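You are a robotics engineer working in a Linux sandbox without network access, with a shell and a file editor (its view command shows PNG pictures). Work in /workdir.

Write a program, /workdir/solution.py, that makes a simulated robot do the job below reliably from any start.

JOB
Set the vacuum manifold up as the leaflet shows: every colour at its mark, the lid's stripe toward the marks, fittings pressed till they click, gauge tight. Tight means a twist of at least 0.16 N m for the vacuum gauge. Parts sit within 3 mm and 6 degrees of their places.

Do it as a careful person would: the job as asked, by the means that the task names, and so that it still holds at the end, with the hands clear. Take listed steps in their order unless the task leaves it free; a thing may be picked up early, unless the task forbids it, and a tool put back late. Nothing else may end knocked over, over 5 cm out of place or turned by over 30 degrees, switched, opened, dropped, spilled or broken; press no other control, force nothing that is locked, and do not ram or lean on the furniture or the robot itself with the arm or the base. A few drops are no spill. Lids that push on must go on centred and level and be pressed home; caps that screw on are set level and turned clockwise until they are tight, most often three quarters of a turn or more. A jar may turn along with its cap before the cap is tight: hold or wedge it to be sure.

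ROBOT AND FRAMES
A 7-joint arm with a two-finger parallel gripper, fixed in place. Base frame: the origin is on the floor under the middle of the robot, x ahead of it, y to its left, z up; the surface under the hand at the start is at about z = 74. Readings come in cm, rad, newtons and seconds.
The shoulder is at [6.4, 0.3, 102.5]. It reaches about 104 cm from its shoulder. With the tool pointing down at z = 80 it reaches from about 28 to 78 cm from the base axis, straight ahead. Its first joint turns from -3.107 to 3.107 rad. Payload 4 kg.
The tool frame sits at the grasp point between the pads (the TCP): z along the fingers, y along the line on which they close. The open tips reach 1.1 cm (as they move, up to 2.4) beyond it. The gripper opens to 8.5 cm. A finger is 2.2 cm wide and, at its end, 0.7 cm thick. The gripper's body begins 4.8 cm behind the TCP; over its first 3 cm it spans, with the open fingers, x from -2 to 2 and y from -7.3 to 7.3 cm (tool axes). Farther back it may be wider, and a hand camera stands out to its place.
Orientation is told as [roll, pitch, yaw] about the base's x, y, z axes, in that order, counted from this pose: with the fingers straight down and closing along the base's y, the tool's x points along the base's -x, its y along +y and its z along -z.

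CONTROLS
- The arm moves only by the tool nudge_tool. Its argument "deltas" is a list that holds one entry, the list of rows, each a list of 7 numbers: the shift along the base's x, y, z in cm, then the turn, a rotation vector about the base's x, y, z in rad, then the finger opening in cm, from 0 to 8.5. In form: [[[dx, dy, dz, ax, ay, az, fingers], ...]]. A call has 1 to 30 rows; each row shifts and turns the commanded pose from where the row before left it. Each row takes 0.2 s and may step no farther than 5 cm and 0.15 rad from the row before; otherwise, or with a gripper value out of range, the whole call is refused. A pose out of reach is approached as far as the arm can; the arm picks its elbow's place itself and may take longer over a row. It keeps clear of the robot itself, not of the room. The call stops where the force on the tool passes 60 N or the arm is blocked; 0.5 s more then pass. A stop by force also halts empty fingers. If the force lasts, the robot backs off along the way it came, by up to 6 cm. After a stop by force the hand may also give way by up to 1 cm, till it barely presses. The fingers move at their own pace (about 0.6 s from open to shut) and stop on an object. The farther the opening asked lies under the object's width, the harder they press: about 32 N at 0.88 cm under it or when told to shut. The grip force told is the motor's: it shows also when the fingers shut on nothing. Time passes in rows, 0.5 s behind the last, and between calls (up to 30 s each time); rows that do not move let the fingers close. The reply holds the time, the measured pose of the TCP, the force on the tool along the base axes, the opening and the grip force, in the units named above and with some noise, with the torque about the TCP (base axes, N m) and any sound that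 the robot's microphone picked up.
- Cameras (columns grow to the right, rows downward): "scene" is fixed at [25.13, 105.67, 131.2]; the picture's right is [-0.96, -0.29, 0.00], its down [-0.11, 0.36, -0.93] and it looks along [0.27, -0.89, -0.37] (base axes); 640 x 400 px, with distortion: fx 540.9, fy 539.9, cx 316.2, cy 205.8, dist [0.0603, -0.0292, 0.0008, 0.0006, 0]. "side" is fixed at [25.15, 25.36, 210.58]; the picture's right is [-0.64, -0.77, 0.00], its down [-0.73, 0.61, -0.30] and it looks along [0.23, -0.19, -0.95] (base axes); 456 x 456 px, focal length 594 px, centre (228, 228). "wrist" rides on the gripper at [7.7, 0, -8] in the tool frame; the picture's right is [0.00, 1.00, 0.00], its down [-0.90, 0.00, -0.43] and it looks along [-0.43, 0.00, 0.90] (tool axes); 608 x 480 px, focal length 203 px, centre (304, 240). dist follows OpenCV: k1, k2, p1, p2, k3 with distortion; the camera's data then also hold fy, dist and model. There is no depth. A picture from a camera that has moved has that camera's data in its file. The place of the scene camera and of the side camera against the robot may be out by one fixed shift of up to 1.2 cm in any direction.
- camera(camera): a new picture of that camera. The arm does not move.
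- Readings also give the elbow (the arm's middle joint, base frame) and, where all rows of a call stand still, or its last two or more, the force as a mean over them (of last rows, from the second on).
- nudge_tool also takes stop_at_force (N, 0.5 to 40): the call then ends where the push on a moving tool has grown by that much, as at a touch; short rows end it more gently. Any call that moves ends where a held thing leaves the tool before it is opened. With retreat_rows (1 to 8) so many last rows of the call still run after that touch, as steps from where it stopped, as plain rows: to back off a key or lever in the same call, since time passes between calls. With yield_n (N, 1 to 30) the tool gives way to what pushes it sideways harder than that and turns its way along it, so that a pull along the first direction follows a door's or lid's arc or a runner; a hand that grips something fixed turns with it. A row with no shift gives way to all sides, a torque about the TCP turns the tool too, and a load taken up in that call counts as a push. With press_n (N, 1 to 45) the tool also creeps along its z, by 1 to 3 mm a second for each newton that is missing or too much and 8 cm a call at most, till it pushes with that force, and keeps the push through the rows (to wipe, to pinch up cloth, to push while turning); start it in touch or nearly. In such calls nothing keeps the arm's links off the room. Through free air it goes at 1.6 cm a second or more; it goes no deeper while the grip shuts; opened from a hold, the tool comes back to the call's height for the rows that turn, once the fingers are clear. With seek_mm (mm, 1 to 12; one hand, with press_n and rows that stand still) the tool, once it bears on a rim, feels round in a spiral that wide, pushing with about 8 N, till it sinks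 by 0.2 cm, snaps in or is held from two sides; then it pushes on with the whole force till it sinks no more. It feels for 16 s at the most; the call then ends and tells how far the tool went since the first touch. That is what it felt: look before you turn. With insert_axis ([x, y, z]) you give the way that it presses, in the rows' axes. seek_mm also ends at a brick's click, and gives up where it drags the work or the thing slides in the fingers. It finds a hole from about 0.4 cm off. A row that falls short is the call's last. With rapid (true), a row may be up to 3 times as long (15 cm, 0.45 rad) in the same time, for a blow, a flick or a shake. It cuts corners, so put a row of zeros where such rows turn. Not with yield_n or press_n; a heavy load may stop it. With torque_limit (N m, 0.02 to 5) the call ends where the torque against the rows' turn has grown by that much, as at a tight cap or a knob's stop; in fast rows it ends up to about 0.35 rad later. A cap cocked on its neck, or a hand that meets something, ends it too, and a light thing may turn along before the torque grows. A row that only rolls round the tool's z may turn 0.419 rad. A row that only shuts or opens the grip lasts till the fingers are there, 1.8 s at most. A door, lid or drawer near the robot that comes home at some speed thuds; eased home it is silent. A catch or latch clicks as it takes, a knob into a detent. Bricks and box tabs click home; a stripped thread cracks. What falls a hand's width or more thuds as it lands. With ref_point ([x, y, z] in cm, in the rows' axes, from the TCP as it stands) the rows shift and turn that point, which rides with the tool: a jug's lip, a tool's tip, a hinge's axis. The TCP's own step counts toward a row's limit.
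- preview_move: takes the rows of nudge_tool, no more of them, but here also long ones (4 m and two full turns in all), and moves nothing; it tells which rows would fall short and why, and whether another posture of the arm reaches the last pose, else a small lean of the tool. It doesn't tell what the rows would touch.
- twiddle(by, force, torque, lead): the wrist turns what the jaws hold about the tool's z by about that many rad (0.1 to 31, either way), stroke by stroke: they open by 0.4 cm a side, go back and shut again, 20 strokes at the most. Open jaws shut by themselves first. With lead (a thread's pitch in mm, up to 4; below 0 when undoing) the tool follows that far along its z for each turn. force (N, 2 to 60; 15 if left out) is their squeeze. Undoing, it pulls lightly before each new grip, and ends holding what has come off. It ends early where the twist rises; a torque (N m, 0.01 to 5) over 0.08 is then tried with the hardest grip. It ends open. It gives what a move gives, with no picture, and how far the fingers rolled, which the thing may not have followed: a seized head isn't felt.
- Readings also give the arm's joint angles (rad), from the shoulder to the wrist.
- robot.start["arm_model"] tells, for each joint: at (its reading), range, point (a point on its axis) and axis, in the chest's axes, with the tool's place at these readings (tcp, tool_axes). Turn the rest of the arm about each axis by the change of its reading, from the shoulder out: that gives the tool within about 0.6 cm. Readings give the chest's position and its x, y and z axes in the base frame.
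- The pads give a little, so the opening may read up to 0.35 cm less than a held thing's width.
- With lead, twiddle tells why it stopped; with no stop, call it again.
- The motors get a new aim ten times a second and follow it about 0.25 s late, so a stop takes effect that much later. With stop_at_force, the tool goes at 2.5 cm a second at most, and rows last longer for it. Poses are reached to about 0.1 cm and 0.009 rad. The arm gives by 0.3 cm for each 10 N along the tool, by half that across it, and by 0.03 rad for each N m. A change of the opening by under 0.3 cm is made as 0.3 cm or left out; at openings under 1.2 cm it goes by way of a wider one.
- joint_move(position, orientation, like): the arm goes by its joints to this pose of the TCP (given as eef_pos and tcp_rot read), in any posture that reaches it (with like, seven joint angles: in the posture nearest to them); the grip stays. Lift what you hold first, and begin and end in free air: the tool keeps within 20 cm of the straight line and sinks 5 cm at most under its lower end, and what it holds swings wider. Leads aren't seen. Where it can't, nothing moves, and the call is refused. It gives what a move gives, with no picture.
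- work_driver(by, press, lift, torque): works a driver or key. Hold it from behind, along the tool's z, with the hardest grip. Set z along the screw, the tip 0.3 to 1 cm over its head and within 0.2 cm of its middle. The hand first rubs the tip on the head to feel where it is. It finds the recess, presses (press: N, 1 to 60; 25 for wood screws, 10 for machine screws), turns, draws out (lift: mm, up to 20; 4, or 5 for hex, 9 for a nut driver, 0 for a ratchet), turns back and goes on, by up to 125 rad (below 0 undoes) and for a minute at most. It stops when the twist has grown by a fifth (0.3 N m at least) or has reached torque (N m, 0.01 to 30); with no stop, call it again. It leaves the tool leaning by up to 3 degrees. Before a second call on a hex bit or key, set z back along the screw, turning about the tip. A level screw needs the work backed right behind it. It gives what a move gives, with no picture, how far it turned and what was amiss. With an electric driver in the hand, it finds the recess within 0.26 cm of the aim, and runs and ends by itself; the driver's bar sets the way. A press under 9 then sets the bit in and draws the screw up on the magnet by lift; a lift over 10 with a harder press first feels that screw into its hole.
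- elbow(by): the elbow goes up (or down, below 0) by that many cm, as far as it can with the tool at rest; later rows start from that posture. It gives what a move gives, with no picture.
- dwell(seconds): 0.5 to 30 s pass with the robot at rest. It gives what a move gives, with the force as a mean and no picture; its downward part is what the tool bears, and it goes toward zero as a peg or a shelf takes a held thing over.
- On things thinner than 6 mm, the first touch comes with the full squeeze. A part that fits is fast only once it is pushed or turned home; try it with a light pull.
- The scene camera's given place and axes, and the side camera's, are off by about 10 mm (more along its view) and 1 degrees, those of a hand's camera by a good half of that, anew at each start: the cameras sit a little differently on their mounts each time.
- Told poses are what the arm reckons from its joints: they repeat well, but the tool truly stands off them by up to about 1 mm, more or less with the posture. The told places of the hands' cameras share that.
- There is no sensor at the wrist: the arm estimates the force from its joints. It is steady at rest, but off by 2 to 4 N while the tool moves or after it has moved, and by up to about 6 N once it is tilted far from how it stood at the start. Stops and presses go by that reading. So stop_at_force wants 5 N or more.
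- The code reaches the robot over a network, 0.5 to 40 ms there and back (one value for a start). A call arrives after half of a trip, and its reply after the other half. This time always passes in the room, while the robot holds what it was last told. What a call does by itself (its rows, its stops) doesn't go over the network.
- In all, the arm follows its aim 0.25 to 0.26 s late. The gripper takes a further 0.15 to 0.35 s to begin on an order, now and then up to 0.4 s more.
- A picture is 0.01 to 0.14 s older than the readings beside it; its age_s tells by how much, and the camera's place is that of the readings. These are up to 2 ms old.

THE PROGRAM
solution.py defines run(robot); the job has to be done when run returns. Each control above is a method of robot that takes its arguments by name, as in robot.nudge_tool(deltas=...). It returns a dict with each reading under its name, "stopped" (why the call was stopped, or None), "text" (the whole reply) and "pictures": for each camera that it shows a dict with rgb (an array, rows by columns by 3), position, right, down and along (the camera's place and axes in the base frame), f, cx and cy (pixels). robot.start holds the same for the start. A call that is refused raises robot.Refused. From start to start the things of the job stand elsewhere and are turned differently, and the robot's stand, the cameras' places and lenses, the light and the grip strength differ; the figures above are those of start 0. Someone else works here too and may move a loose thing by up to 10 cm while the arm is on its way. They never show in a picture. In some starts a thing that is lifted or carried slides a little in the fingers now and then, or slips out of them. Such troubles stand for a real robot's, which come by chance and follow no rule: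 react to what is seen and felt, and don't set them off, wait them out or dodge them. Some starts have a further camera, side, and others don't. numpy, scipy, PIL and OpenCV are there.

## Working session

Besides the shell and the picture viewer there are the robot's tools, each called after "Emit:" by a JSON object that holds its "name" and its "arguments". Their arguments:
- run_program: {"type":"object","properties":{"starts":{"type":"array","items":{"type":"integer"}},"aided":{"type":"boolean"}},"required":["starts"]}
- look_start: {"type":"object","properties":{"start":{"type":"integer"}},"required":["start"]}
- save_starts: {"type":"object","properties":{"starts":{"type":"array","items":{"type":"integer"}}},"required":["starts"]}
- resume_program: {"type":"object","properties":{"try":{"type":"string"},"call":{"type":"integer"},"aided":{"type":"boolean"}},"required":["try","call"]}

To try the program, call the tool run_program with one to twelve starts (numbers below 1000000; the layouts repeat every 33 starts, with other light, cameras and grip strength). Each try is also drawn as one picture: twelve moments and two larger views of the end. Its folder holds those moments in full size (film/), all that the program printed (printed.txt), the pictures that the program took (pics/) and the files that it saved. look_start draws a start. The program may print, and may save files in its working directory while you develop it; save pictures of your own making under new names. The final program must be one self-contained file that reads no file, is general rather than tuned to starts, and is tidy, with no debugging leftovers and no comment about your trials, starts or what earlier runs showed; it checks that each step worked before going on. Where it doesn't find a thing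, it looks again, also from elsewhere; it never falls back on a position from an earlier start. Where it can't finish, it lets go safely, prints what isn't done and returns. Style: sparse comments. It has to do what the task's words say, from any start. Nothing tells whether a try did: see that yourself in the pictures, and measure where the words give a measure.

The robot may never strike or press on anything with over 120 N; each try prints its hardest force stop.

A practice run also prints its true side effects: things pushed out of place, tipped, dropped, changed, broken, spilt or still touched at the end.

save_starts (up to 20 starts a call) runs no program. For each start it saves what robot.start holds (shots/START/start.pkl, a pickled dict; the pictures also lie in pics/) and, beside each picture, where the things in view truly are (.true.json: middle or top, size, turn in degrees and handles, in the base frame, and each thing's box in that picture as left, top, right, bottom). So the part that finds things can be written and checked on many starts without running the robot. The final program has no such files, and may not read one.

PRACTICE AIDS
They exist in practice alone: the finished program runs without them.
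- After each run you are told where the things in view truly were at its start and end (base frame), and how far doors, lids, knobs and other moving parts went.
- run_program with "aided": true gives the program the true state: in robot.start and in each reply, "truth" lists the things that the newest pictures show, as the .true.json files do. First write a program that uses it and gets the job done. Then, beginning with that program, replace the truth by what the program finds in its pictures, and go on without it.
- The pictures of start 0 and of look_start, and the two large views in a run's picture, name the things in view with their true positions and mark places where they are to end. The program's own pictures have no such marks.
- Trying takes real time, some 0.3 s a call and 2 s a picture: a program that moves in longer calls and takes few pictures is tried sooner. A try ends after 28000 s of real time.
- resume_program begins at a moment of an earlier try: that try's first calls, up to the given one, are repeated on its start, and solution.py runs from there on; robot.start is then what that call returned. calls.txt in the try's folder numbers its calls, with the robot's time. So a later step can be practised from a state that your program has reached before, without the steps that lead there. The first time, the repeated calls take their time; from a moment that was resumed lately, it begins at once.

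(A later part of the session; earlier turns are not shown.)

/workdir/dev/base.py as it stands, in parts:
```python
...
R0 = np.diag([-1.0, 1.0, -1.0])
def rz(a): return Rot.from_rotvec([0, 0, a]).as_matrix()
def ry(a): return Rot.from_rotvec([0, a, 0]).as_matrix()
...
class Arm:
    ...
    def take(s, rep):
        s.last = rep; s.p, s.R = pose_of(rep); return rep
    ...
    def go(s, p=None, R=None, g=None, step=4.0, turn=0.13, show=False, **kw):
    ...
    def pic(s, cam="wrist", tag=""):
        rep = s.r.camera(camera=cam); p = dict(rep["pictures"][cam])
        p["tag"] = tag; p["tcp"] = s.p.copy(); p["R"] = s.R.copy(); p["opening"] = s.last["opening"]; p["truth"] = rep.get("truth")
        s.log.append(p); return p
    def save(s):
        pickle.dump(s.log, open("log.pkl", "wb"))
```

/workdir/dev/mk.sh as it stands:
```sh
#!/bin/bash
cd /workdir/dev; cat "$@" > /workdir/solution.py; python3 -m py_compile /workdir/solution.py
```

```bash
cd /workdir/runs/004_start1; ls . pics; cut -c1-600 printed.txt | head -30; head -5 calls.txt | cut -c1-300
```

```text
.:
calls.txt
film
film.png
log.pkl
pics
printed.txt
solution.py

pics:
000_scene.json
000_scene.png
000_side.json
000_side.png
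000_wrist.json
000_wrist.png
002_wrist.json
002_wrist.png
005_wrist.json
005_wrist.png
008_wrist.json
008_wrist.png
010_wrist.json
010_wrist.png
012_wrist.json
012_wrist.png
014_wrist.json
014_wrist.png
017_wrist.json
017_wrist.png
020_wrist.json
020_wrist.png
023_wrist.json
023_wrist.png
025_wrist.json
025_wrist.png
027_wrist.json
027_wrist.png
030_wrist.json
030_wrist.png
032_wrist.json
032_wrist.png
034_wrist.json
034_wrist.png
036_wrist.json
036_wrist.png
038_wrist.json
038_wrist.png
039_side.json
039_side.png
040_scene.json
040_scene.png
['stopped', 'text', 'clock', 'eef_pos', 'tcp_rot', 'force', 'torque', 'opening', 'gripper_force', 'joint angles', 'elbow', 'chest position', 'chest axes', 'truth', 'pictures', 'arm_model']
go [ 55   0 105] err 0.13 0.003 F [0.6, -0.3, 1.0] op 8.53 0.0 q [-0.152, 0.457, -0.243, 1.265, 0.105, 1.433, 3.061] None []
clock: 2.3
eef_pos: [55.09, -0.09, 105.04]
tcp_rot: [0.002, 0.002, 0.002]
force: [0.6, -0.3, 1.0]
torque: [-0.05, 0.04, 0.13]
opening: 8.53
gripper_force: 0.0
joint angles: [-0.152, 0.457, -0.243, 1.265, 0.105, 1.433, 3.061]
elbow: [24.2, -3.28, 140.29]
joints allow a turn about the tool's z of: [6.283, 0.0]
chest position: [-0.01, 0.01, 102.48]
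chest axes: [[1.0, 0.0, 0.0], [0.0, 1.0, 0.0], [0.0, 0.0, 1.0]]
pic time 0.7079885005950928
{'stopped': None, 'text': 'would fall short: row 1 (row 1: joint 7 at its end (1 is at the shoulder); short by 43.9 cm and 0.0 rad; no clear posture reaches the last pose from here)', 'would fall short': 'row 1 (row 1: joint 7 at its end (1 is at the shoulder); short by 43.9 cm and 0.0 rad; no clear posture reaches the last pose from here)', 'truth': [{'name': 'manifold tank', 'centre': [68.4, -10.3, 79.1], 'size': [31.0, 11.0, 10.2], 'yaw': -93.0, 'tilt': 0, 'foot_top_z': [74.0, 84.2]}, {'name': 'collection rack', 'centre': [81.5, -45.6, 78.8], 'size': [21.1, 4.5, 7.9], 'yaw': -32.0, 'tilt': 
go [79.66  0.   96.52] err 0.06 0.003 F [-1.8, -0.7, 2.0] op 8.53 0.0 q [-0.073, 0.93, -0.223, 0.707, 0.197, 1.229, 3.065] None []
go [ 86.53   0.   101.49] err 0.07 0.003 F [-1.9, -1.7, 1.6] op 8.53 0.0 q [-0.063, 0.993, -0.284, 0.492, 0.276, 1.192, 3.065] None []
go [ 79.66 -11.    96.52] err 0.08 0.005 F [-0.8, -1.1, 1.0] op 8.53 0.0 q [-0.375, 1.051, -0.843, 0.628, 0.731, 1.342, 3.06] None []
go [ 86.53 -11.   101.49] err 0.19 0.003 F [-0.7, 1.1, 1.0] op 8.53 0.0 q [-0.318, 1.227, -1.669, 0.379, 1.567, 1.447, 3.061] None []
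go [ 79.66 -22.    96.52] err 11.49 0.166 F [-1.4, -0.4, 0.9] op 8.53 0.1 q [-0.36, 1.251, -1.772, 0.424, 1.662, 1.492, 3.053] None []
go [ 86.53 -22.   101.49] err 8.74 0.022 F [-2.4, -0.5, 0.1] op 8.53 0.1 q [-0.375, 1.253, -1.773, 0.436, 1.655, 1.484, 3.056] None []
go [ 55   0 105] err 0.04 0.007 F [-0.2, 0.7, 1.5] op 8.53 0.1 q [-0.62, 0.916, -1.604, 1.253, 0.953, 1.792, 2.428] None []
go [52 20 92] err 0.05 0.002 F [-2.0, 0.1, 2.7] op 8.53 0.1 q [-0.23, 1.031, -1.431, 1.477, 1.021, 1.501, 1.953] None []
go [62 20 92] err 0.07 0.005 F [-1.0, 0.1, 2.0] op 8.53 0.0 q [-0.113, 1.129, -1.368, 1.072, 1.084, 1.614, 2.218] None []
go [70 20 92] err 0.03 0.003 F [-1.2, 0.4, 1.2] op 8.53 0.1 q [0.063, 1.211, -1.279, 0.59, 1.129, 1.714, 2.51] None []
go [66 -5 92] err 0.15 0.011 F [-0.3, 0.0, 2.2] op 8.53 0.0 q [-0.527, 1.148, -1.395, 1.037, 1.121, 1.635, 2.662] None []
go [ 70 -22  92] err 1.69 0.003 F [-0.8, -1.3, 2.5] op 8.53 0.1 q [-0.569, 1.314, -1.679, 0.627, 1.506, 1.84, 3.06] None []
go [ 50 -30  92] err 0.07 0.003 F [-0.1, 0.2, 2.0] op 8.53 0.0 q [-1.169, 1.286, -1.765, 1.358, 1.328, 1.812, 2.896] None []
go [ 54 -42  92] err 6.88 0.003 F [-0.8, 0.2, 2.4] op 8.53 0.0 q [-1.08, 1.454, -2.046, 1.148, 1.66, 2.051, 3.065] None []
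1 2.3 s nudge_tool
2 2.4 s camera
3 2.4 s preview_move
4 4.3 s nudge_tool
5 4.3 s camera
```

```bash
cd /workdir; python3 - <<'E'
import cv2,numpy as np
r='runs/004_start1/pics/'
a=[cv2.imread(r+f'{n:03d}_wrist.png') for n in (5,8,10,12)]
a=[cv2.resize(cv2.rotate(i,cv2.ROTATE_180),None,fx=1.6,fy=1.6,interpolation=cv2.INTER_CUBIC) for i in a]
cv2.imwrite('v/a.png',np.vstack([np.hstack(a[:2]),np.hstack(a[2:])]))
E
```

```text
(no output)
```

View /workdir/v/a.png

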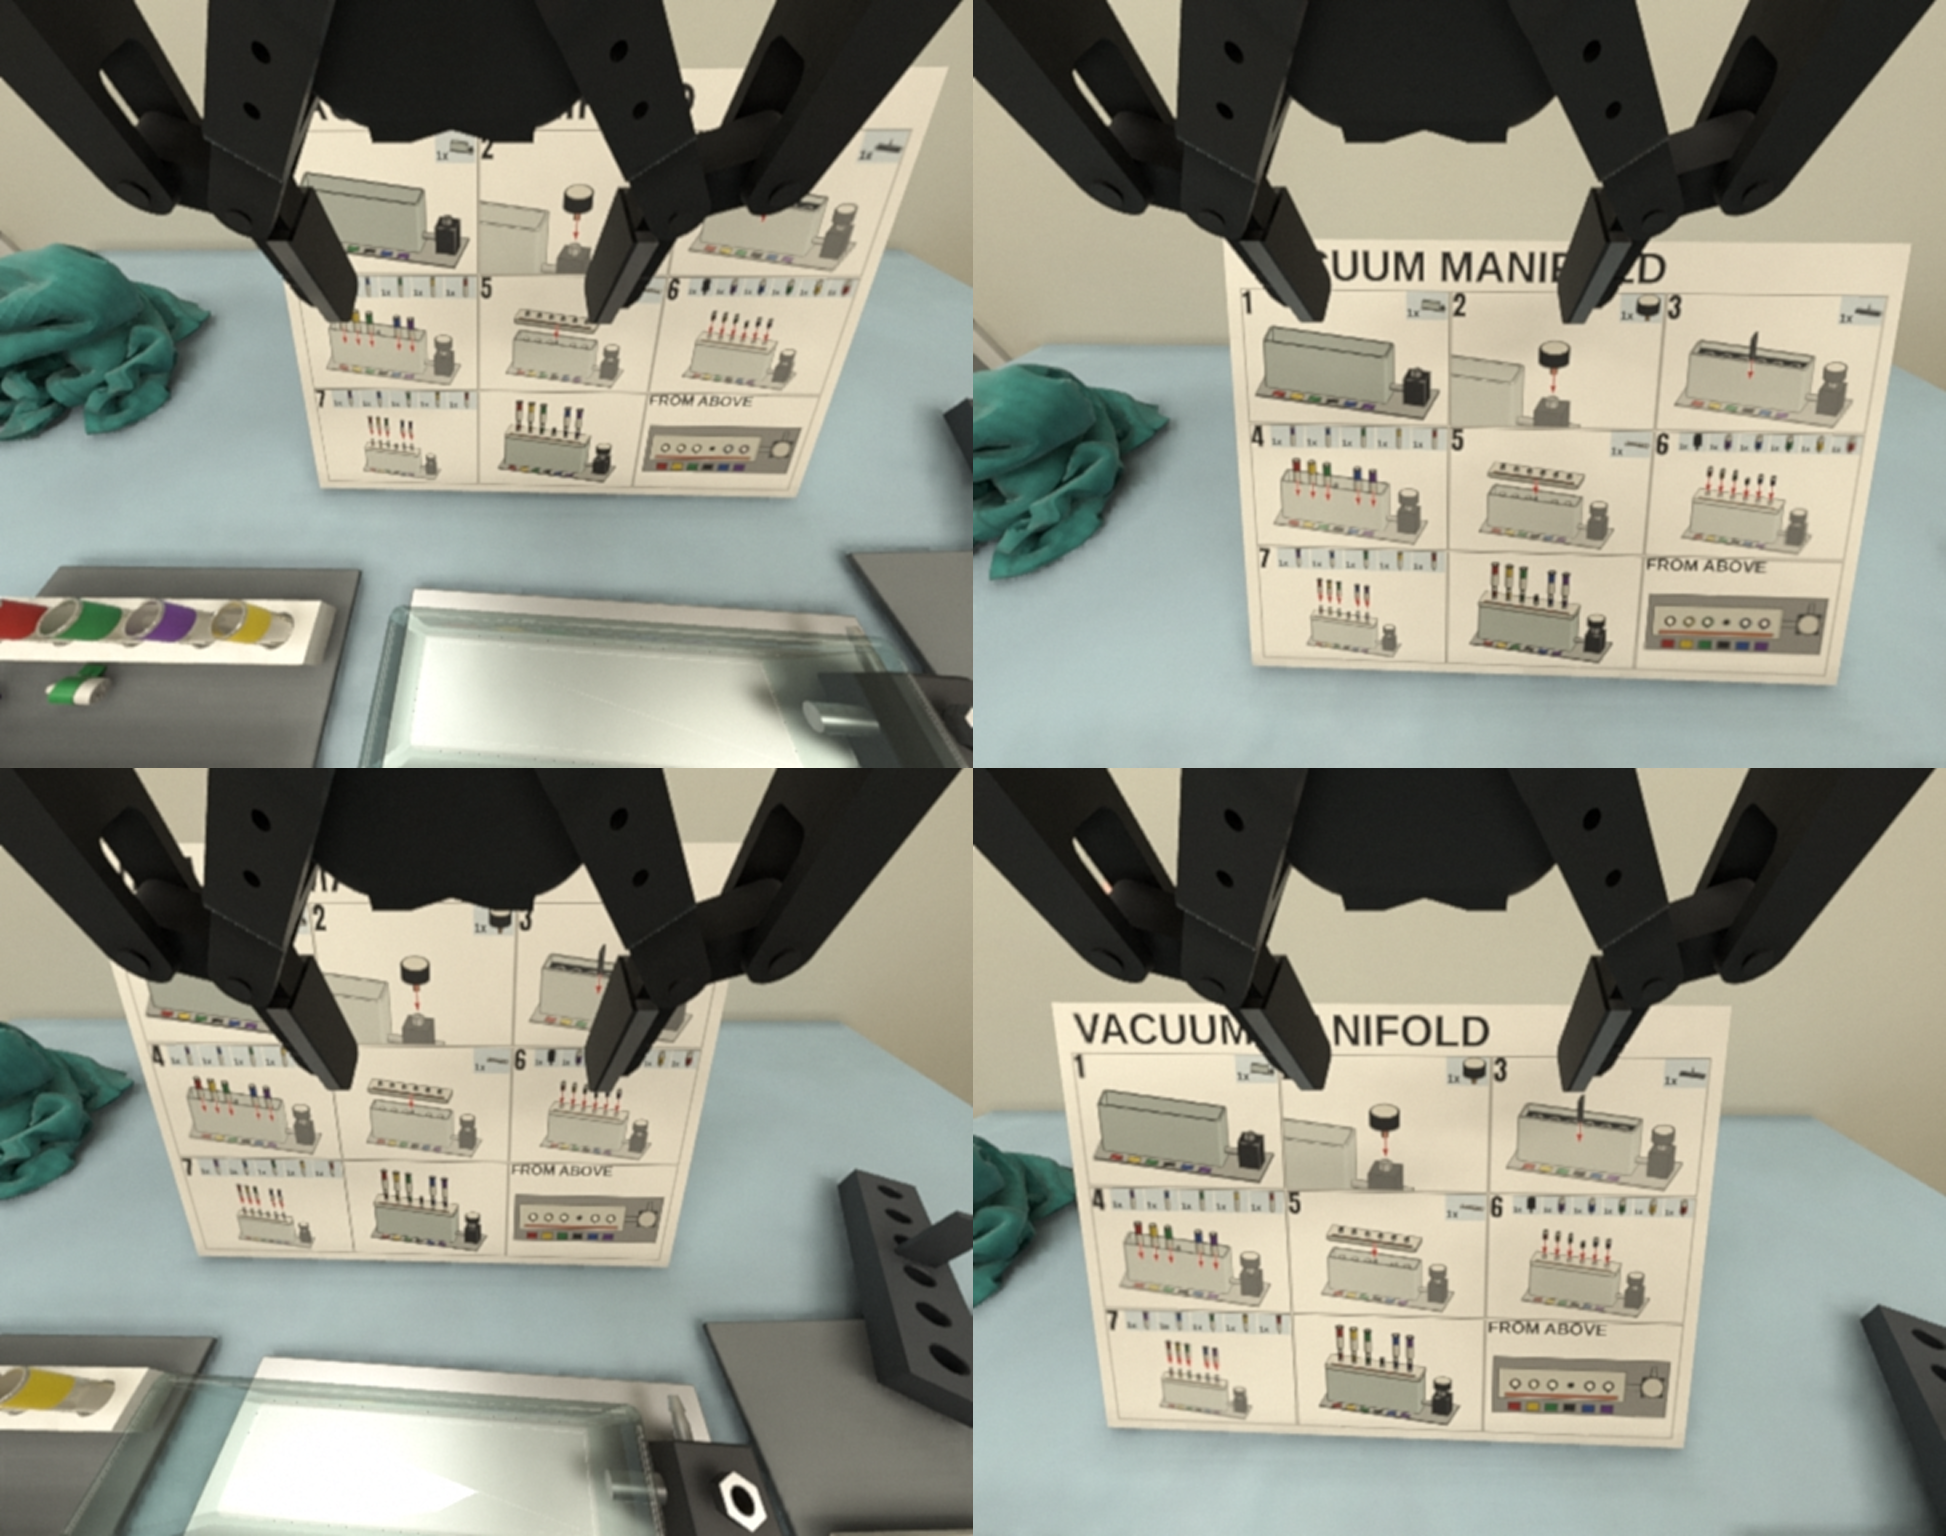

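```bash
cd /workdir; cat > mont.py <<'E'
import sys,cv2,numpy as np
def mont(ims,cols,out,scale=1,rot=False,crop=None,labels=None):
    a=[]
    for k,i in enumerate(ims):
        if isinstance(i,str): i=cv2.imread(i)
        if crop: i=i[crop[1]:crop[3],crop[0]:crop[2]]
        if rot: i=cv2.rotate(i,cv2.ROTATE_180)
        i=cv2.resize(i,None,fx=scale,fy=scale,interpolation=cv2.INTER_CUBIC if scale>=1 else cv2.INTER_AREA)
        if labels: cv2.putText(i,str(labels[k]),(4,18),0,0.6,(0,0,255),2)
        a.append(i)
    h=max(i.shape[0] for i in a); w=max(i.shape[1] for i in a)
    a=[np.pad(i,((0,h-i.shape[0]),(0,w-i.shape[1]),(0,0))) for i in a]
    while len(a)%cols: a.append(a[0]*0)
    cv2.imwrite(out,np.vstack([np.hstack(a[i:i+cols]) for i in range(0,len(a),cols)]))
E
python3 -c "
from mont import *
r='runs/004_start1/pics/'
mont([r+f'{n:03d}_wrist.png' for n in (20,23,25,27,30,32)],2,'v/a.png',1.6,True,(0,0,608,350))"
```

```text
(no output)
```

View /workdir/v/a.png

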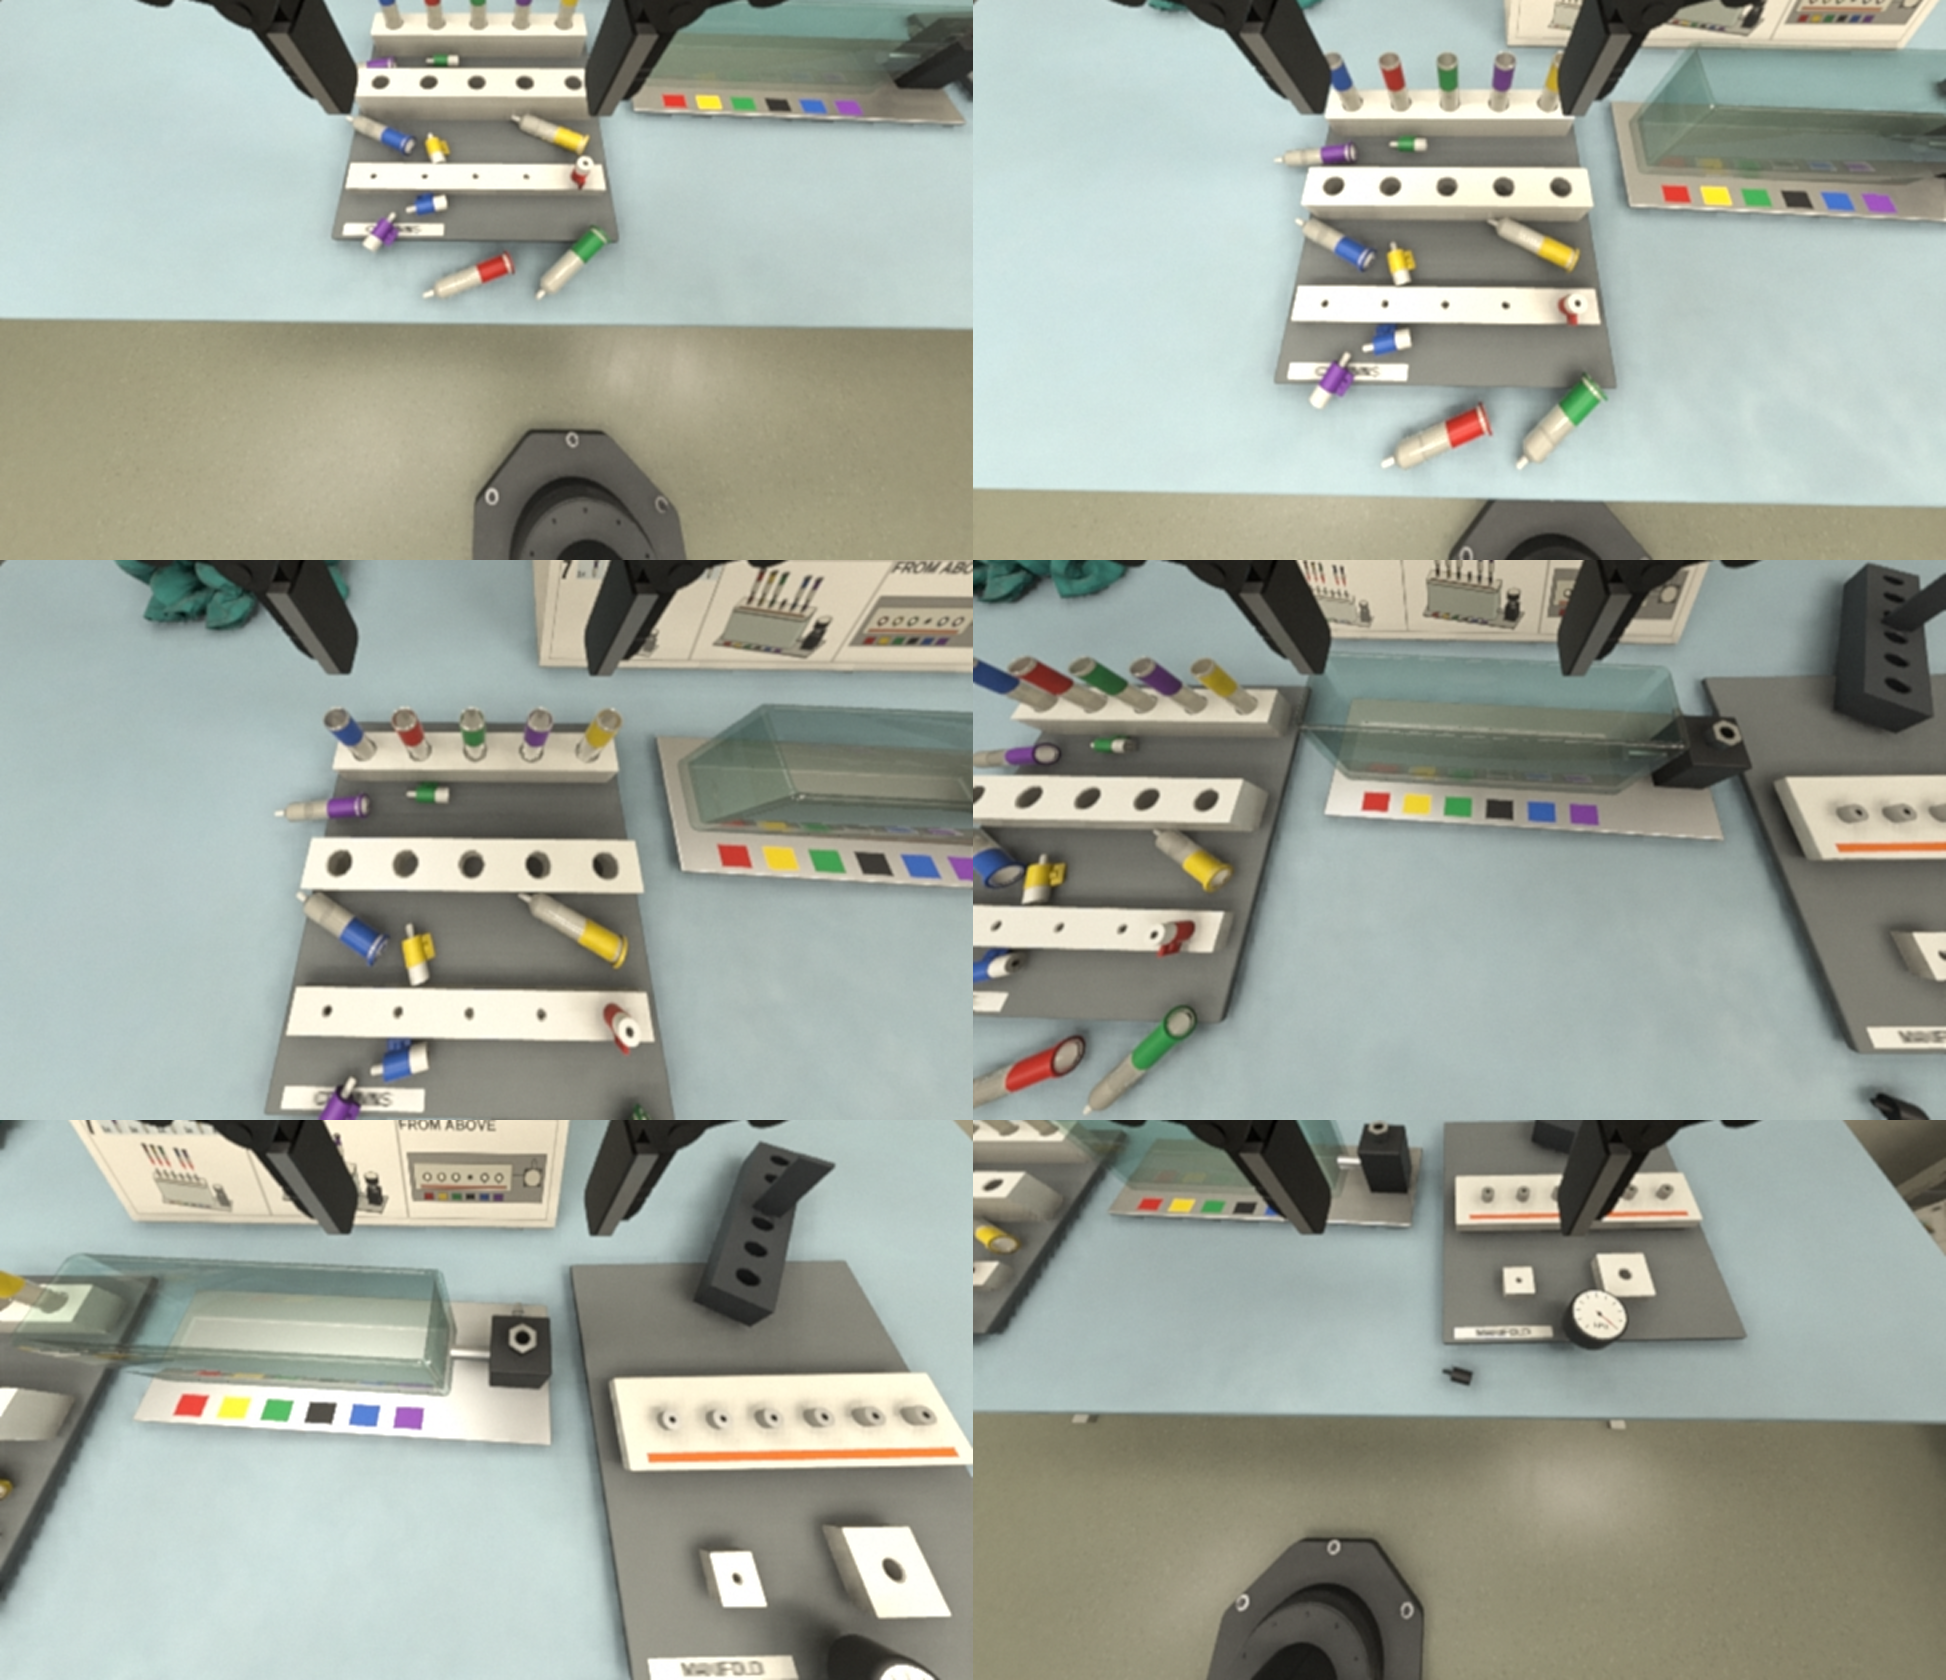

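```bash
cd /workdir; python3 - <<'E'
import pickle,numpy as np
from scipy.spatial.transform import Rotation as Rot
np.set_printoptions(precision=3,suppress=True)
for s in (0,1,5):
    d=pickle.load(open(f'shots/{s}/start.pkl','rb')); m=d['arm_model']
    P=np.array(m['point']);A=np.array(m['axis']);q=np.array(m['at'])
    A/=np.linalg.norm(A,axis=1)[:,None]
    t=np.array(m['tcp']);T=np.array(m['tool_axes']).T
    for i in range(7):
        R=Rot.from_rotvec(-q[i]*A[i]).as_matrix()
        for j in range(i+1,7):
            P[j]=P[i]+R@(P[j]-P[i]);A[j]=R@A[j]
        t=P[i]+R@(t-P[i]);T=R@T
    print(np.c_[P,A]);print(t,T.ravel(),d['chest position'])
E
cat runs/004_start1/pics/002_wrist.json
```

```text
[[  6.      0.    -12.84    0.      0.      1.   ]
 [  6.002  -0.538   0.      0.      1.      0.   ]
 [  6.002  -1.176  21.038  -0.     -0.     -1.   ]
 [  6.005  -0.538  42.079  -0.      1.      0.   ]
 [  6.007   0.1    62.923  -0.      0.     -1.   ]
 [  6.01    0.116  73.517  -0.      1.      0.   ]
 [  6.015   0.131  90.267  -0.      0.     -1.   ]]
[  6.011   0.132 104.467] [-1.  0.  0. -0. -1. -0.  0. -0.  1.] [-0.0, -0.01, 102.49]
[[  6.      0.    -12.84    0.      0.      1.   ]
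 [  6.     -0.536   0.      0.      1.      0.   ]
 [  6.     -1.174  21.038   0.      0.     -1.   ]
 [  5.995  -0.533  42.074   0.      1.      0.   ]
 [  5.993   0.094  62.92   -0.      0.     -1.   ]
 [  5.996   0.117  73.517   0.      1.     -0.   ]
 [  5.997   0.138  90.257   0.     -0.     -1.   ]]
[  5.998   0.137 104.467] [-1. -0. -0.  0. -1.  0. -0.  0.  1.] [-0.01, 0.01, 102.48]
[[  6.      0.    -12.84    0.      0.      1.   ]
 [  5.997  -0.539   0.     -0.      1.      0.   ]
 [  5.995  -1.176  21.04    0.      0.     -1.   ]
 [  5.993  -0.536  42.077  -0.      1.      0.   ]
 [  5.996   0.091  62.928  -0.      0.     -1.   ]
 [  5.99    0.11   73.516  -0.      1.      0.   ]
 [  5.988   0.126  90.266  -0.      0.     -1.   ]]
[  5.986   0.128 104.466] [-1.  0.  0. -0. -1. -0.  0. -0.  1.] [0.0, -0.01, 102.49]
{"position": [47.46, -0.12, 113.05], "right": [-0.0001, 1.0, 0.0005], "down": [0.9031, -0.0001, 0.4294], "along": [0.4294, 0.0005, -0.9031], "f": 202.7, "cx": 304.0, "cy": 240.0, "age_s": 0.028}
```

```bash
cd /workdir/dev && cat > kin.py <<'E'
SHOULDER = np.array([6.0, 0.0, 102.49])
UPPER, FORE, HAND = 42.08, 31.44, 30.95
QLO = np.array([-3.054, -2.199, -3.054, 0.035, -3.054, -2.042, -3.054])
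QHI = np.array([3.054, 2.199, 3.054, 2.53, 3.054, 2.042, 3.054])
def wrap(a): return (a + np.pi) % (2 * np.pi) - np.pi
def _rot(a, i, j):
    M = np.tile(np.eye(3), (len(a), 1, 1)); c, s = np.cos(a), np.sin(a)
    M[:, i, i] = c; M[:, j, j] = c; M[:, i, j] = -s; M[:, j, i] = s
    return M
def postures(p, R, swivel=np.linspace(-1.4, 1.4, 29)):
    W = p - HAND * R[:, 2]; d = np.linalg.norm(W - SHOULDER)
    if d > UPPER + FORE - 0.3 or d < 24.5: return np.zeros((0, 7)), np.zeros(0)
    u = (W - SHOULDER) / d
    a = (UPPER**2 - FORE**2 + d * d) / (2 * d); h = np.sqrt(UPPER**2 - a * a)
    v = np.array([0, 0, 1.0]) - u[2] * u; v /= np.linalg.norm(v)
    E = a * u + h * (np.cos(swivel)[:, None] * v + np.sin(swivel)[:, None] * np.cross(u, v))
    e = E / UPPER; f = (W - SHOULDER - E) / FORE
    q1 = np.arctan2(e[:, 1], e[:, 0]); q2 = np.arccos(e[:, 2])
    A = _rot(q1, 0, 1) @ _rot(q2, 2, 0); fl = np.einsum("nji,nj->ni", A, f)
    q3 = np.arctan2(-fl[:, 1], fl[:, 0]); q4 = np.arccos(np.clip(fl[:, 2], -1, 1))
    M = (A @ _rot(-q3, 0, 1) @ _rot(q4, 2, 0)).transpose(0, 2, 1) @ (R * [-1, -1, 1])
    q5 = -np.arctan2(M[:, 1, 2], M[:, 0, 2]); q6 = np.arccos(np.clip(M[:, 2, 2], -1, 1)); q7 = -np.arctan2(M[:, 2, 1], -M[:, 2, 0])
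    Q = np.vstack([np.c_[q1, q2, q3, q4, q5, q6, q7], np.c_[q1, q2, q3, q4, wrap(q5 + np.pi), -q6, wrap(q7 + np.pi)]])
    return Q, np.r_[swivel, swivel]
def margin(Q): return np.minimum(Q - QLO, QHI - Q).min(axis=-1)
def tool(azim, tilt=0.0, spin=np.pi): return rz(azim) @ ry(-tilt) @ rz(spin) @ R0
def jump(A, p, R):
    Q, sw = postures(np.array(p, float), R)
    if not len(Q): print("no ik", p); return False
    q0 = np.array(A.last["joint angles"])
    cost = -4 * np.minimum(margin(Q), 0.35) + 0.5 * np.abs(sw) + 0.05 * np.abs(Q - q0).sum(1)
    q = Q[np.argmin(cost)]
    e = Rot.from_matrix(R @ R0.T).as_euler("xyz")
    try:
        t = A.last["clock"]
        rep = A.take(A.r.joint_move(position=[float(x) for x in p], orientation=[float(x) for x in e], like=[float(x) for x in q]))
        print("jump", np.round(p, 1), "want", np.round(q, 2), "got", np.round(rep["joint angles"], 2), "err %.2f %.3f dt %.1f" % (np.linalg.norm(A.p - p), Rot.from_matrix(R @ A.R.T).magnitude(), rep["clock"] - t), rep["stopped"])
        return True
    except A.r.Refused as ex:
        print("refused", np.round(p, 1), np.round(q, 2), ex); return False
E
cat > ex2.py <<'E'
D = np.radians
def look(A, T, R, off, tag, back=6):
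    p = np.array(T, float) - R @ np.array(off, float)
    up = p + [0, 0, back]
    if jump(A, up, R):
        A.go(p, R, stop_at_force=None) if False else A.go(p, R)
        A.pic(tag=tag)
        A.go(up, R)
def run(robot):
    A = Arm(robot)
    M = np.array([64.2, -6.5, 74.5])
    for az, tl, sp, off in [(0,0,180,(5,0,16)),(0,0,120,(5,0,16)),(0,0,240,(5,0,16)),(0,0,60,(7,3,15)),(0,0,300,(7,-3,15)),(0,0,20,(7,0,14)),
                            (0,30,30,(4,0,9)),(0,30,-30,(4,0,9)),(0,45,180,(2,0,14)),(40,40,0,(6,0,8)),(-40,40,0,(6,0,8)),(0,20,90,(12,0,14))]:
        R = tool(D(az), D(tl), D(sp)); p = M - R @ np.array(off, float)
        if jump(A, p, R): A.pic(tag="cal")
    G = [52.5, -41, 77]
    look(A, G, tool(0, 0, D(180)), (7.7, 0, 6), "gauge top")
    look(A, G, tool(D(-10), D(40), 0), (1.8, 0, 4), "gauge side")
    look(A, G, tool(D(-80), D(40), 0), (1.8, 0, 4), "gauge side")
    look(A, G, tool(D(60), D(40), 0), (1.8, 0, 4), "gauge side")
    look(A, [47.7, -30.3, 74.6], tool(0, 0, D(180)), (5, 0, 3), "plug")
    look(A, [64, -41.2, 76.4], tool(0, 0, D(180)), (6, 0, 5), "lid")
    look(A, [64, -41.2, 76.4], tool(D(-100), D(30), 0), (4, 0, 3), "lid")
    look(A, [81.5, -45.6, 80], tool(D(-30), D(45), D(180)), (3, 0, 7), "rack", 3)
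    look(A, [81.5, -45.6, 80], tool(D(0), D(45), D(0)), (3, 0, 9), "rack", 3)
    look(A, [55.4, 12.1, 77.1], tool(D(70), D(38), 0), (1.2, 0, 3), "stop")
    look(A, [55.4, 12.1, 77.1], tool(D(-20), D(38), 0), (1.2, 0, 3), "stop")
    look(A, [55.4, 12.1, 77.1], tool(0, 0, D(180)), (7.7, 0, 4), "stop")
    look(A, [47.8, 20.9, 74.8], tool(0, 0, D(180)), (6, 0, 4), "col")
    look(A, [58.7, 23.9, 75.6], tool(0, 0, D(180)), (6, 0, 5), "stop")
    look(A, [53.5, 24.5, 75.6], tool(0, 0, D(100)), (6, 0, 5), "stop")
    look(A, [71.7, 20.5, 80], tool(D(-10), D(35), 0), (1, 0, 5), "tubes")
    look(A, [69, -23, 80], tool(D(-10), D(0), D(150)), (7.7, 0, 8), "port")
    look(A, [69, -23, 80], tool(D(20), D(40), 0), (1, 0, 5), "port")
    look(A, [69, -7, 84], tool(D(0), D(0), D(180)), (7.7, 0, 5), "tank")
    look(A, [68, -7, 82], tool(D(20), D(40), D(0)), (0, 0, 9), "tank")
    for y in (-6, -12):
        look(A, [83.3, y, 79.5], tool(D(0), D(40), D(180)), (2, 0, 4.5), "leaf", 6)
    look(A, [87.5, -19, 86.5], tool(D(0), D(60), D(180)), (2, 0, 4.5), "leaf", 6)
    A.save()
E
./mk.sh base.py kin.py ex2.py
```

```text
(no output)
```

Emit:
{"name": "run_program", "arguments": {"starts": [1]}}

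```text
start 1: the program ran to its end; ended at 251 s after 116 calls; force stops 0; side effects: none; picture: runs/005_start1/film.png
truly, at the start (base frame, cm): manifold tank middle [68.4, -10.3, 79.1], turned -93.0 degrees; collection rack middle [81.5, -45.6, 78.8], turned -32.0 degrees; manifold lid middle [64.0, -41.2, 76.4], turned -88.0 degrees; red collection tube middle [71.7, 24.7, 79.2], turned -90.0 degrees; yellow collection tube middle [71.7, 12.1, 79.2], turned -90.0 degrees; green collection tube middle [71.7, 20.5, 79.2], turned -90.0 degrees; blue collection tube middle [71.7, 28.9, 79.2], turned -90.0 degrees; purple collection tube middle [71.7, 16.3, 79.2], turned -90.0 degrees; red stopcock middle [55.4, 12.1, 77.1], turned -90.0 degrees; red filter column middle [47.8, 20.9, 74.8], turned -157.0 degrees; yellow stopcock middle [58.7, 23.9, 75.6], turned -70.0 degrees; yellow filter column middle [60.4, 14.2, 75.9], turned -20.0 degrees; green stopcock middle [69.2, 24.2, 75.6], turned -2.0 degrees; green filter column middle [48.8, 13.3, 75.2], turned -179.0 degrees; blanking plug middle [47.7, -30.3, 74.6], turned 74.0 degrees; blue stopcock middle [53.5, 24.5, 75.6], turned 13.0 degrees
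truly, at the end (base frame, cm): manifold tank middle [70.5, -10.2, 79.1], turned -100.0 degrees; collection rack middle [81.5, -45.6, 78.8], turned -32.0 degrees; manifold lid middle [64.0, -41.2, 76.4], turned -88.0 degrees; red collection tube middle [71.7, 24.7, 79.2], turned -90.0 degrees; yellow collection tube middle [71.7, 12.1, 79.2], turned -90.0 degrees; green collection tube middle [71.7, 20.5, 79.2], turned -90.0 degrees; blue collection tube middle [71.7, 28.9, 79.2], turned -90.0 degrees; purple collection tube middle [71.7, 16.3, 79.2], turned -90.0 degrees; red stopcock middle [55.4, 12.1, 77.1], turned -90.0 degrees; red filter column middle [47.8, 20.9, 74.8], turned -157.0 degrees; yellow stopcock middle [58.7, 23.9, 75.6], turned -70.0 degrees; yellow filter column middle [60.4, 14.2, 75.9], turned -20.0 degrees; green stopcock middle [69.2, 24.2, 75.6], turned -2.0 degrees; green filter column middle [48.8, 13.3, 75.2], turned -179.0 degrees; blanking plug middle [46.6, -26.8, 74.6], turned 168.0 degrees; blue stopcock middle [53.5, 24.5, 75.6], turned 13.0 degrees
23, -0.382] None []
jump [ 66.7 -23.8  90.5] want [-0.63  0.72 -0.    1.54 -0.97  0.7  -1.45] got [-0.62  0.72  0.02  1.54 -0.99  0.72 -1.44] err 0.07 0.005 dt 3.8 None
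go [ 66.7  -23.84  84.47] err 0.10 0.005 F [-2.7, -0.8, 0.7] op 8.53 0.1 q [-0.677, 0.819, -0.075, 1.585, -1.073, 0.588, -1.274] None []
go [ 66.7  -23.84  90.47] err 0.08 0.006 F [-1.9, -0.5, 0.6] op 8.53 0.1 q [-0.623, 0.717, 0.012, 1.539, -0.972, 0.709, -1.456] None []
jump [61.3 -7.  95. ] want [-0.13  0.66 -0.    1.22  0.    1.26  0.13] got [-0.13  0.66 -0.    1.22  0.    1.26  0.13] err 0.03 0.001 dt 5.3 None
go [61.3 -7.  89. ] err 0.07 0.003 F [-1.2, 0.8, 2.4] op 8.53 0.1 q [-0.131, 0.721, -0.003, 1.318, 0.003, 1.107, 0.126] None []
go [61.3 -7.  95. ] err 0.12 0.003 F [0.3, -0.2, 1.7] op 8.53 0.1 q [-0.129, 0.656, -0.003, 1.23, 0.002, 1.251, 0.124] None []
jump [62.6 -9.  94.9] want [-0.39  0.45 -0.    1.88 -1.09  0.51 -1.49] got [-0.37  0.45  0.03  1.88 -1.1   0.52 -1.48] err 0.05 0.004 dt 5.3 None
go [62.56 -8.98 88.89] err 0.08 0.003 F [-0.6, 0.3, 0.0] op 8.53 0.0 q [-0.494, 0.571, -0.138, 1.946, -1.354, 0.386, -1.162] None []
go [62.56 -8.98 94.89] err 0.03 0.008 F [-2.3, 0.0, 0.6] op 8.53 0.0 q [-0.41, 0.452, -0.012, 1.887, -1.1, 0.517, -1.473] None []
jump [78.9 -6.  87.7] want [-0.11  0.79  0.    1.51 -0.45  0.17  0.53] got [-0.12  0.79 -0.    1.51 -0.42  0.17  0.5 ] err 0.06 0.005 dt 6.5 None
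go [78.88 -6.   81.66] err 0.54 0.007 F [0.6, -2.2, 5.4] op 8.53 0.8 q [-0.182, 0.887, -0.106, 1.525, -0.407, 0.042, 0.545] None []
go [78.88 -6.   87.66] err 0.43 0.008 F [-1.3, -0.2, 0.6] op 8.53 0.0 q [-0.122, 0.791, -0.017, 1.52, -0.41, 0.145, 0.503] None []
jump [ 78.9 -12.   87.7] want [-0.22  0.8   0.    1.47 -0.67  0.23  0.83] got [-0.24  0.81 -0.02  1.47 -0.63  0.23  0.8 ] err 0.07 0.002 dt 1.4 None
go [ 78.88 -12.    81.66] err 0.19 0.002 F [-1.5, -0.4, 2.0] op 8.53 0.1 q [-0.314, 0.911, -0.154, 1.492, -0.621, 0.079, 0.866] None []
go [ 78.88 -12.    87.66] err 0.13 0.000 F [-1.3, -1.7, -0.2] op 8.53 0.1 q [-0.243, 0.805, -0.03, 1.473, -0.614, 0.22, 0.789] None []
jump [ 82.6 -19.   93. ] want [-0.36  0.83  0.    1.53 -2.19  0.39  2.42] got [-0.38  0.83 -0.01  1.52 -2.17  0.38  2.4 ] err 0.07 0.005 dt 5.4 None
go [ 82.6  -19.    87.02] err 0.06 0.009 F [-2.8, -1.3, 0.7] op 8.53 0.1 q [-0.302, 0.939, 0.101, 1.55, -2.379, 0.517, 2.564] None []
go [ 82.6  -19.    93.02] err 0.08 0.005 F [-1.0, -1.7, 1.0] op 8.53 0.0 q [-0.375, 0.833, -0.009, 1.524, -2.168, 0.387, 2.403] None []
```

```bash
cd /workdir; grep -v '^go' runs/005_start1/printed.txt | cut -c1-220 | head -32; python3 -c "
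from mont import *
import pickle
L=pickle.load(open('runs/005_start1/log.pkl','rb'))
print([(i,p['tag']) for i,p in enumerate(L)])
idx=[i for i,p in enumerate(L) if p['tag']!='cal'][:9]
mont([L[i]['rgb'][:,:,::-1] for i in idx],3,'v/a.png',1.4,True,(74,0,534,380),labels=idx)"
```

```text
jump [59.2 -6.5 90.5] want [-0.12  0.66  0.    1.39 -0.    1.1   0.12] got [-0.11  0.66  0.02  1.39 -0.01  1.1   0.13] err 0.03 0.006 dt 7.2 None
jump [61.7 -2.2 90.5] want [-0.04  0.7  -0.    1.3   0.    1.14 -1.01] got [-0.02  0.7   0.03  1.3  -0.02  1.14 -0.99] err 0.02 0.003 dt 3.9 None
jump [ 61.7 -10.8  90.5] want [-0.19  0.73 -0.    1.26  0.    1.16  1.24] got [-0.21  0.72 -0.03  1.26  0.02  1.16  1.23] err 0.03 0.003 dt 7.2 None
jump [70.3 -1.9 89.5] want [-0.03  0.93  0.    0.87 -0.    1.34 -2.06] got [-0.02  0.93  0.03  0.88 -0.03  1.34 -2.04] err 0.03 0.004 dt 10.1 None
jump [ 70.3 -11.1  89.5] want [-0.17  0.96 -0.    0.81  0.    1.37  2.26] got [-0.18  0.96 -0.03  0.82  0.02  1.37  2.25] err 0.04 0.003 dt 13.2 None
jump [70.8 -4.1 88.5] want [-0.02  0.96  0.12  0.85 -0.1   1.34 -2.68] got [-0.02  0.95  0.13  0.86 -0.11  1.34 -2.67] err 0.05 0.003 dt 14.9 None
jump [62.7 -4.5 84. ] want [-0.11  0.61 -0.    1.95 -0.69  0.09 -1.83] got [-0.13  0.61 -0.02  1.95 -0.68  0.08 -1.84] err 0.03 0.005 dt 4.3 None
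jump [62.7 -8.5 84. ] want [-0.2   0.62 -0.    1.93 -0.88  0.13 -2.61] got [-0.2   0.62  0.01  1.93 -0.96  0.13 -2.53] err 0.05 0.003 dt 2.9 None
jump [52.9 -6.5 83. ] want [-0.25  0.64  0.    2.48  0.26 -0.76 -0.01] got [-0.26  0.64 -0.    2.48  0.27 -0.77 -0.01] err 0.07 0.004 dt 8.1 None
jump [63.8 -6.9 84.5] want [-0.43  0.74  0.    1.77  1.95 -0.68  2.12] got [-0.44  0.73 -0.    1.78  1.95 -0.68  2.12] err 0.40 0.005 dt 6.9 None
jump [63.8 -6.1 84.5] want [0.15 0.69 0.   1.91 1.49 0.51 0.94] got [0.15 0.68 0.   1.91 1.49 0.5  0.95] err 0.02 0.004 dt 4.1 None
jump [59.4  5.5 87.7] want [ 0.13  0.52  0.    1.84  0.1   0.44 -1.78] got [ 0.14  0.52  0.03  1.84  0.07  0.44 -1.75] err 0.06 0.002 dt 8.5 None
jump [ 44.8 -41.   89. ] want [-0.81  0.73 -0.    1.29  0.    1.12  0.81] got [-0.82  0.74 -0.01  1.29  0.01  1.12  0.81] err 0.07 0.004 dt 8.2 None
jump [ 51.3 -40.8  87.2] want [-0.97  0.66 -0.    1.81 -1.32  0.49 -1.2 ] got [-0.96  0.66  0.02  1.81 -1.32  0.51 -1.2 ] err 0.04 0.006 dt 6.4 None
jump [ 52.3 -39.8  87.2] want [-0.44  0.69  0.    1.74 -1.96 -0.6  -1.93] got [-0.43  0.69  0.03  1.74 -1.97 -0.59 -1.92] err 0.03 0.002 dt 3.8 None
jump [ 51.9 -42.   87.2] want [-1.03  1.18 -0.    0.64 -0.6   1.68 -1.03] got [-1.03  1.18  0.01  0.64 -0.61  1.69 -1.02] err 0.03 0.006 dt 7.3 None
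jump [ 42.7 -30.3  83.6] want [-0.69  0.63 -0.    1.7  -0.    0.8   0.69] got [-0.71  0.63 -0.02  1.7   0.01  0.8   0.69] err 0.05 0.004 dt 5.7 None
jump [ 58.  -41.2  87.4] want [-0.67  1.01 -0.    0.77 -0.    1.36  0.67] got [-0.67  1.01  0.    0.78  0.    1.36  0.67] err 0.09 0.003 dt 3.1 None
jump [ 63.7 -43.1  87. ] want [-0.43  1.05 -0.    0.83  0.55  1.18  1.63] got [-0.43  1.06  0.01  0.82  0.54  1.18  1.64] err 0.04 0.004 dt 3.4 None
jump [ 75.4 -42.1  85.8] want [-0.55  0.95 -0.    1.27 -0.16  0.13  0.18] got [-0.55  0.95  0.01  1.27 -0.23  0.13  0.24] err 0.03 0.000 dt 4.9 None
jump [ 77.3 -45.6  91.5] want [-0.75  1.08  0.    0.78 -0.74  0.8  -2.  ] got [-0.74  1.08  0.03  0.78 -0.78  0.81 -1.98] err 0.01 0.004 dt 6.9 None
jump [55.1 11.3 86.2] want [-0.16  0.64  0.    1.89 -1.04  0.78 -0.93] got [-0.16  0.63 -0.    1.9  -1.04  0.77 -0.93] err 0.09 0.006 dt 3.8 None
jump [54.6 12.4 86.2] want [ 0.55  0.54  0.    2.13 -1.61 -0.5  -2.31] got [ 0.56  0.54  0.02  2.13 -1.6  -0.49 -2.32] err 0.05 0.005 dt 4.7 None
jump [47.7 12.1 87.1] want [ 0.28  0.5   0.    1.81 -0.    0.83 -0.28] got [ 0.28  0.5  -0.    1.81  0.    0.82 -0.28] err 0.03 0.003 dt 6.6 None
jump [41.8 20.9 84.8] want [ 0.53  0.51 -0.    1.9   0.    0.73 -0.53] got [ 0.52  0.51 -0.01  1.9   0.01  0.73 -0.53] err 0.04 0.002 dt 1.4 None
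jump [52.7 23.9 86.6] want [ 0.47  0.68  0.    1.49 -0.    0.97 -0.47] got [ 0.47  0.68  0.    1.49 -0.    0.97 -0.47] err 0.04 0.002 dt 1.8 None
jump [52.5 30.4 86.6] want [ 0.58  0.74  0.    1.36 -0.    1.04 -1.98] got [ 0.59  0.74  0.02  1.36 -0.02  1.04 -1.96] err 0.07 0.003 dt 5.1 None
jump [69.7 20.9 90.7] want [ 0.48  0.69 -0.    1.52 -2.4  -0.54 -1.22] got [ 0.46  0.69 -0.02  1.52 -2.39 -0.54 -1.23] err 0.06 0.004 dt 7.7 None
jump [ 63.1 -18.1  94. ] want [-0.31  0.77 -0.    1.04  0.    1.32 -0.39] got [-0.29  0.77  0.04  1.05 -0.03  1.32 -0.37] err 0.12 0.003 dt 7.5 None
jump [ 66.7 -23.8  90.5] want [-0.63  0.72 -0.    1.54 -0.97  0.7  -1.45] got [-0.62  0.72  0.02  1.54 -0.99  0.72 -1.44] err 0.07 0.005 dt 3.8 None
jump [61.3 -7.  95. ] want [-0.13  0.66 -0.    1.22  0.    1.26  0.13] got [-0.13  0.66 -0.    1.22  0.    1.26  0.13] err 0.03 0.001 dt 5.3 None
jump [62.6 -9.  94.9] want [-0.39  0.45 -0.    1.88 -1.09  0.51 -1.49] got [-0.37  0.45  0.03  1.88 -1.1   0.52 -1.48] err 0.05 0.004 dt 5.3 None
[(0, 'cal'), (1, 'cal'), (2, 'cal'), (3, 'cal'), (4, 'cal'), (5, 'cal'), (6, 'cal'), (7, 'cal'), (8, 'cal'), (9, 'cal'), (10, 'cal'), (11, 'cal'), (12, 'gauge top'), (13, 'gauge side'), (14, 'gauge side'), (15, 'gauge side'), (16, 'plug'), (17, 'lid'), (18, 'lid'), (19, 'rack'), (20, 'rack'), (21, 'stop'), (22, 'stop'), (23, 'stop'), (24, 'col'), (25, 'stop'), (26, 'stop'), (27, 'tubes'), (28, 'port'), (29, 'port'), (30, 'tank'), (31, 'tank'), (32, 'leaf'), (33, 'leaf'), (34, 'leaf')]
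```

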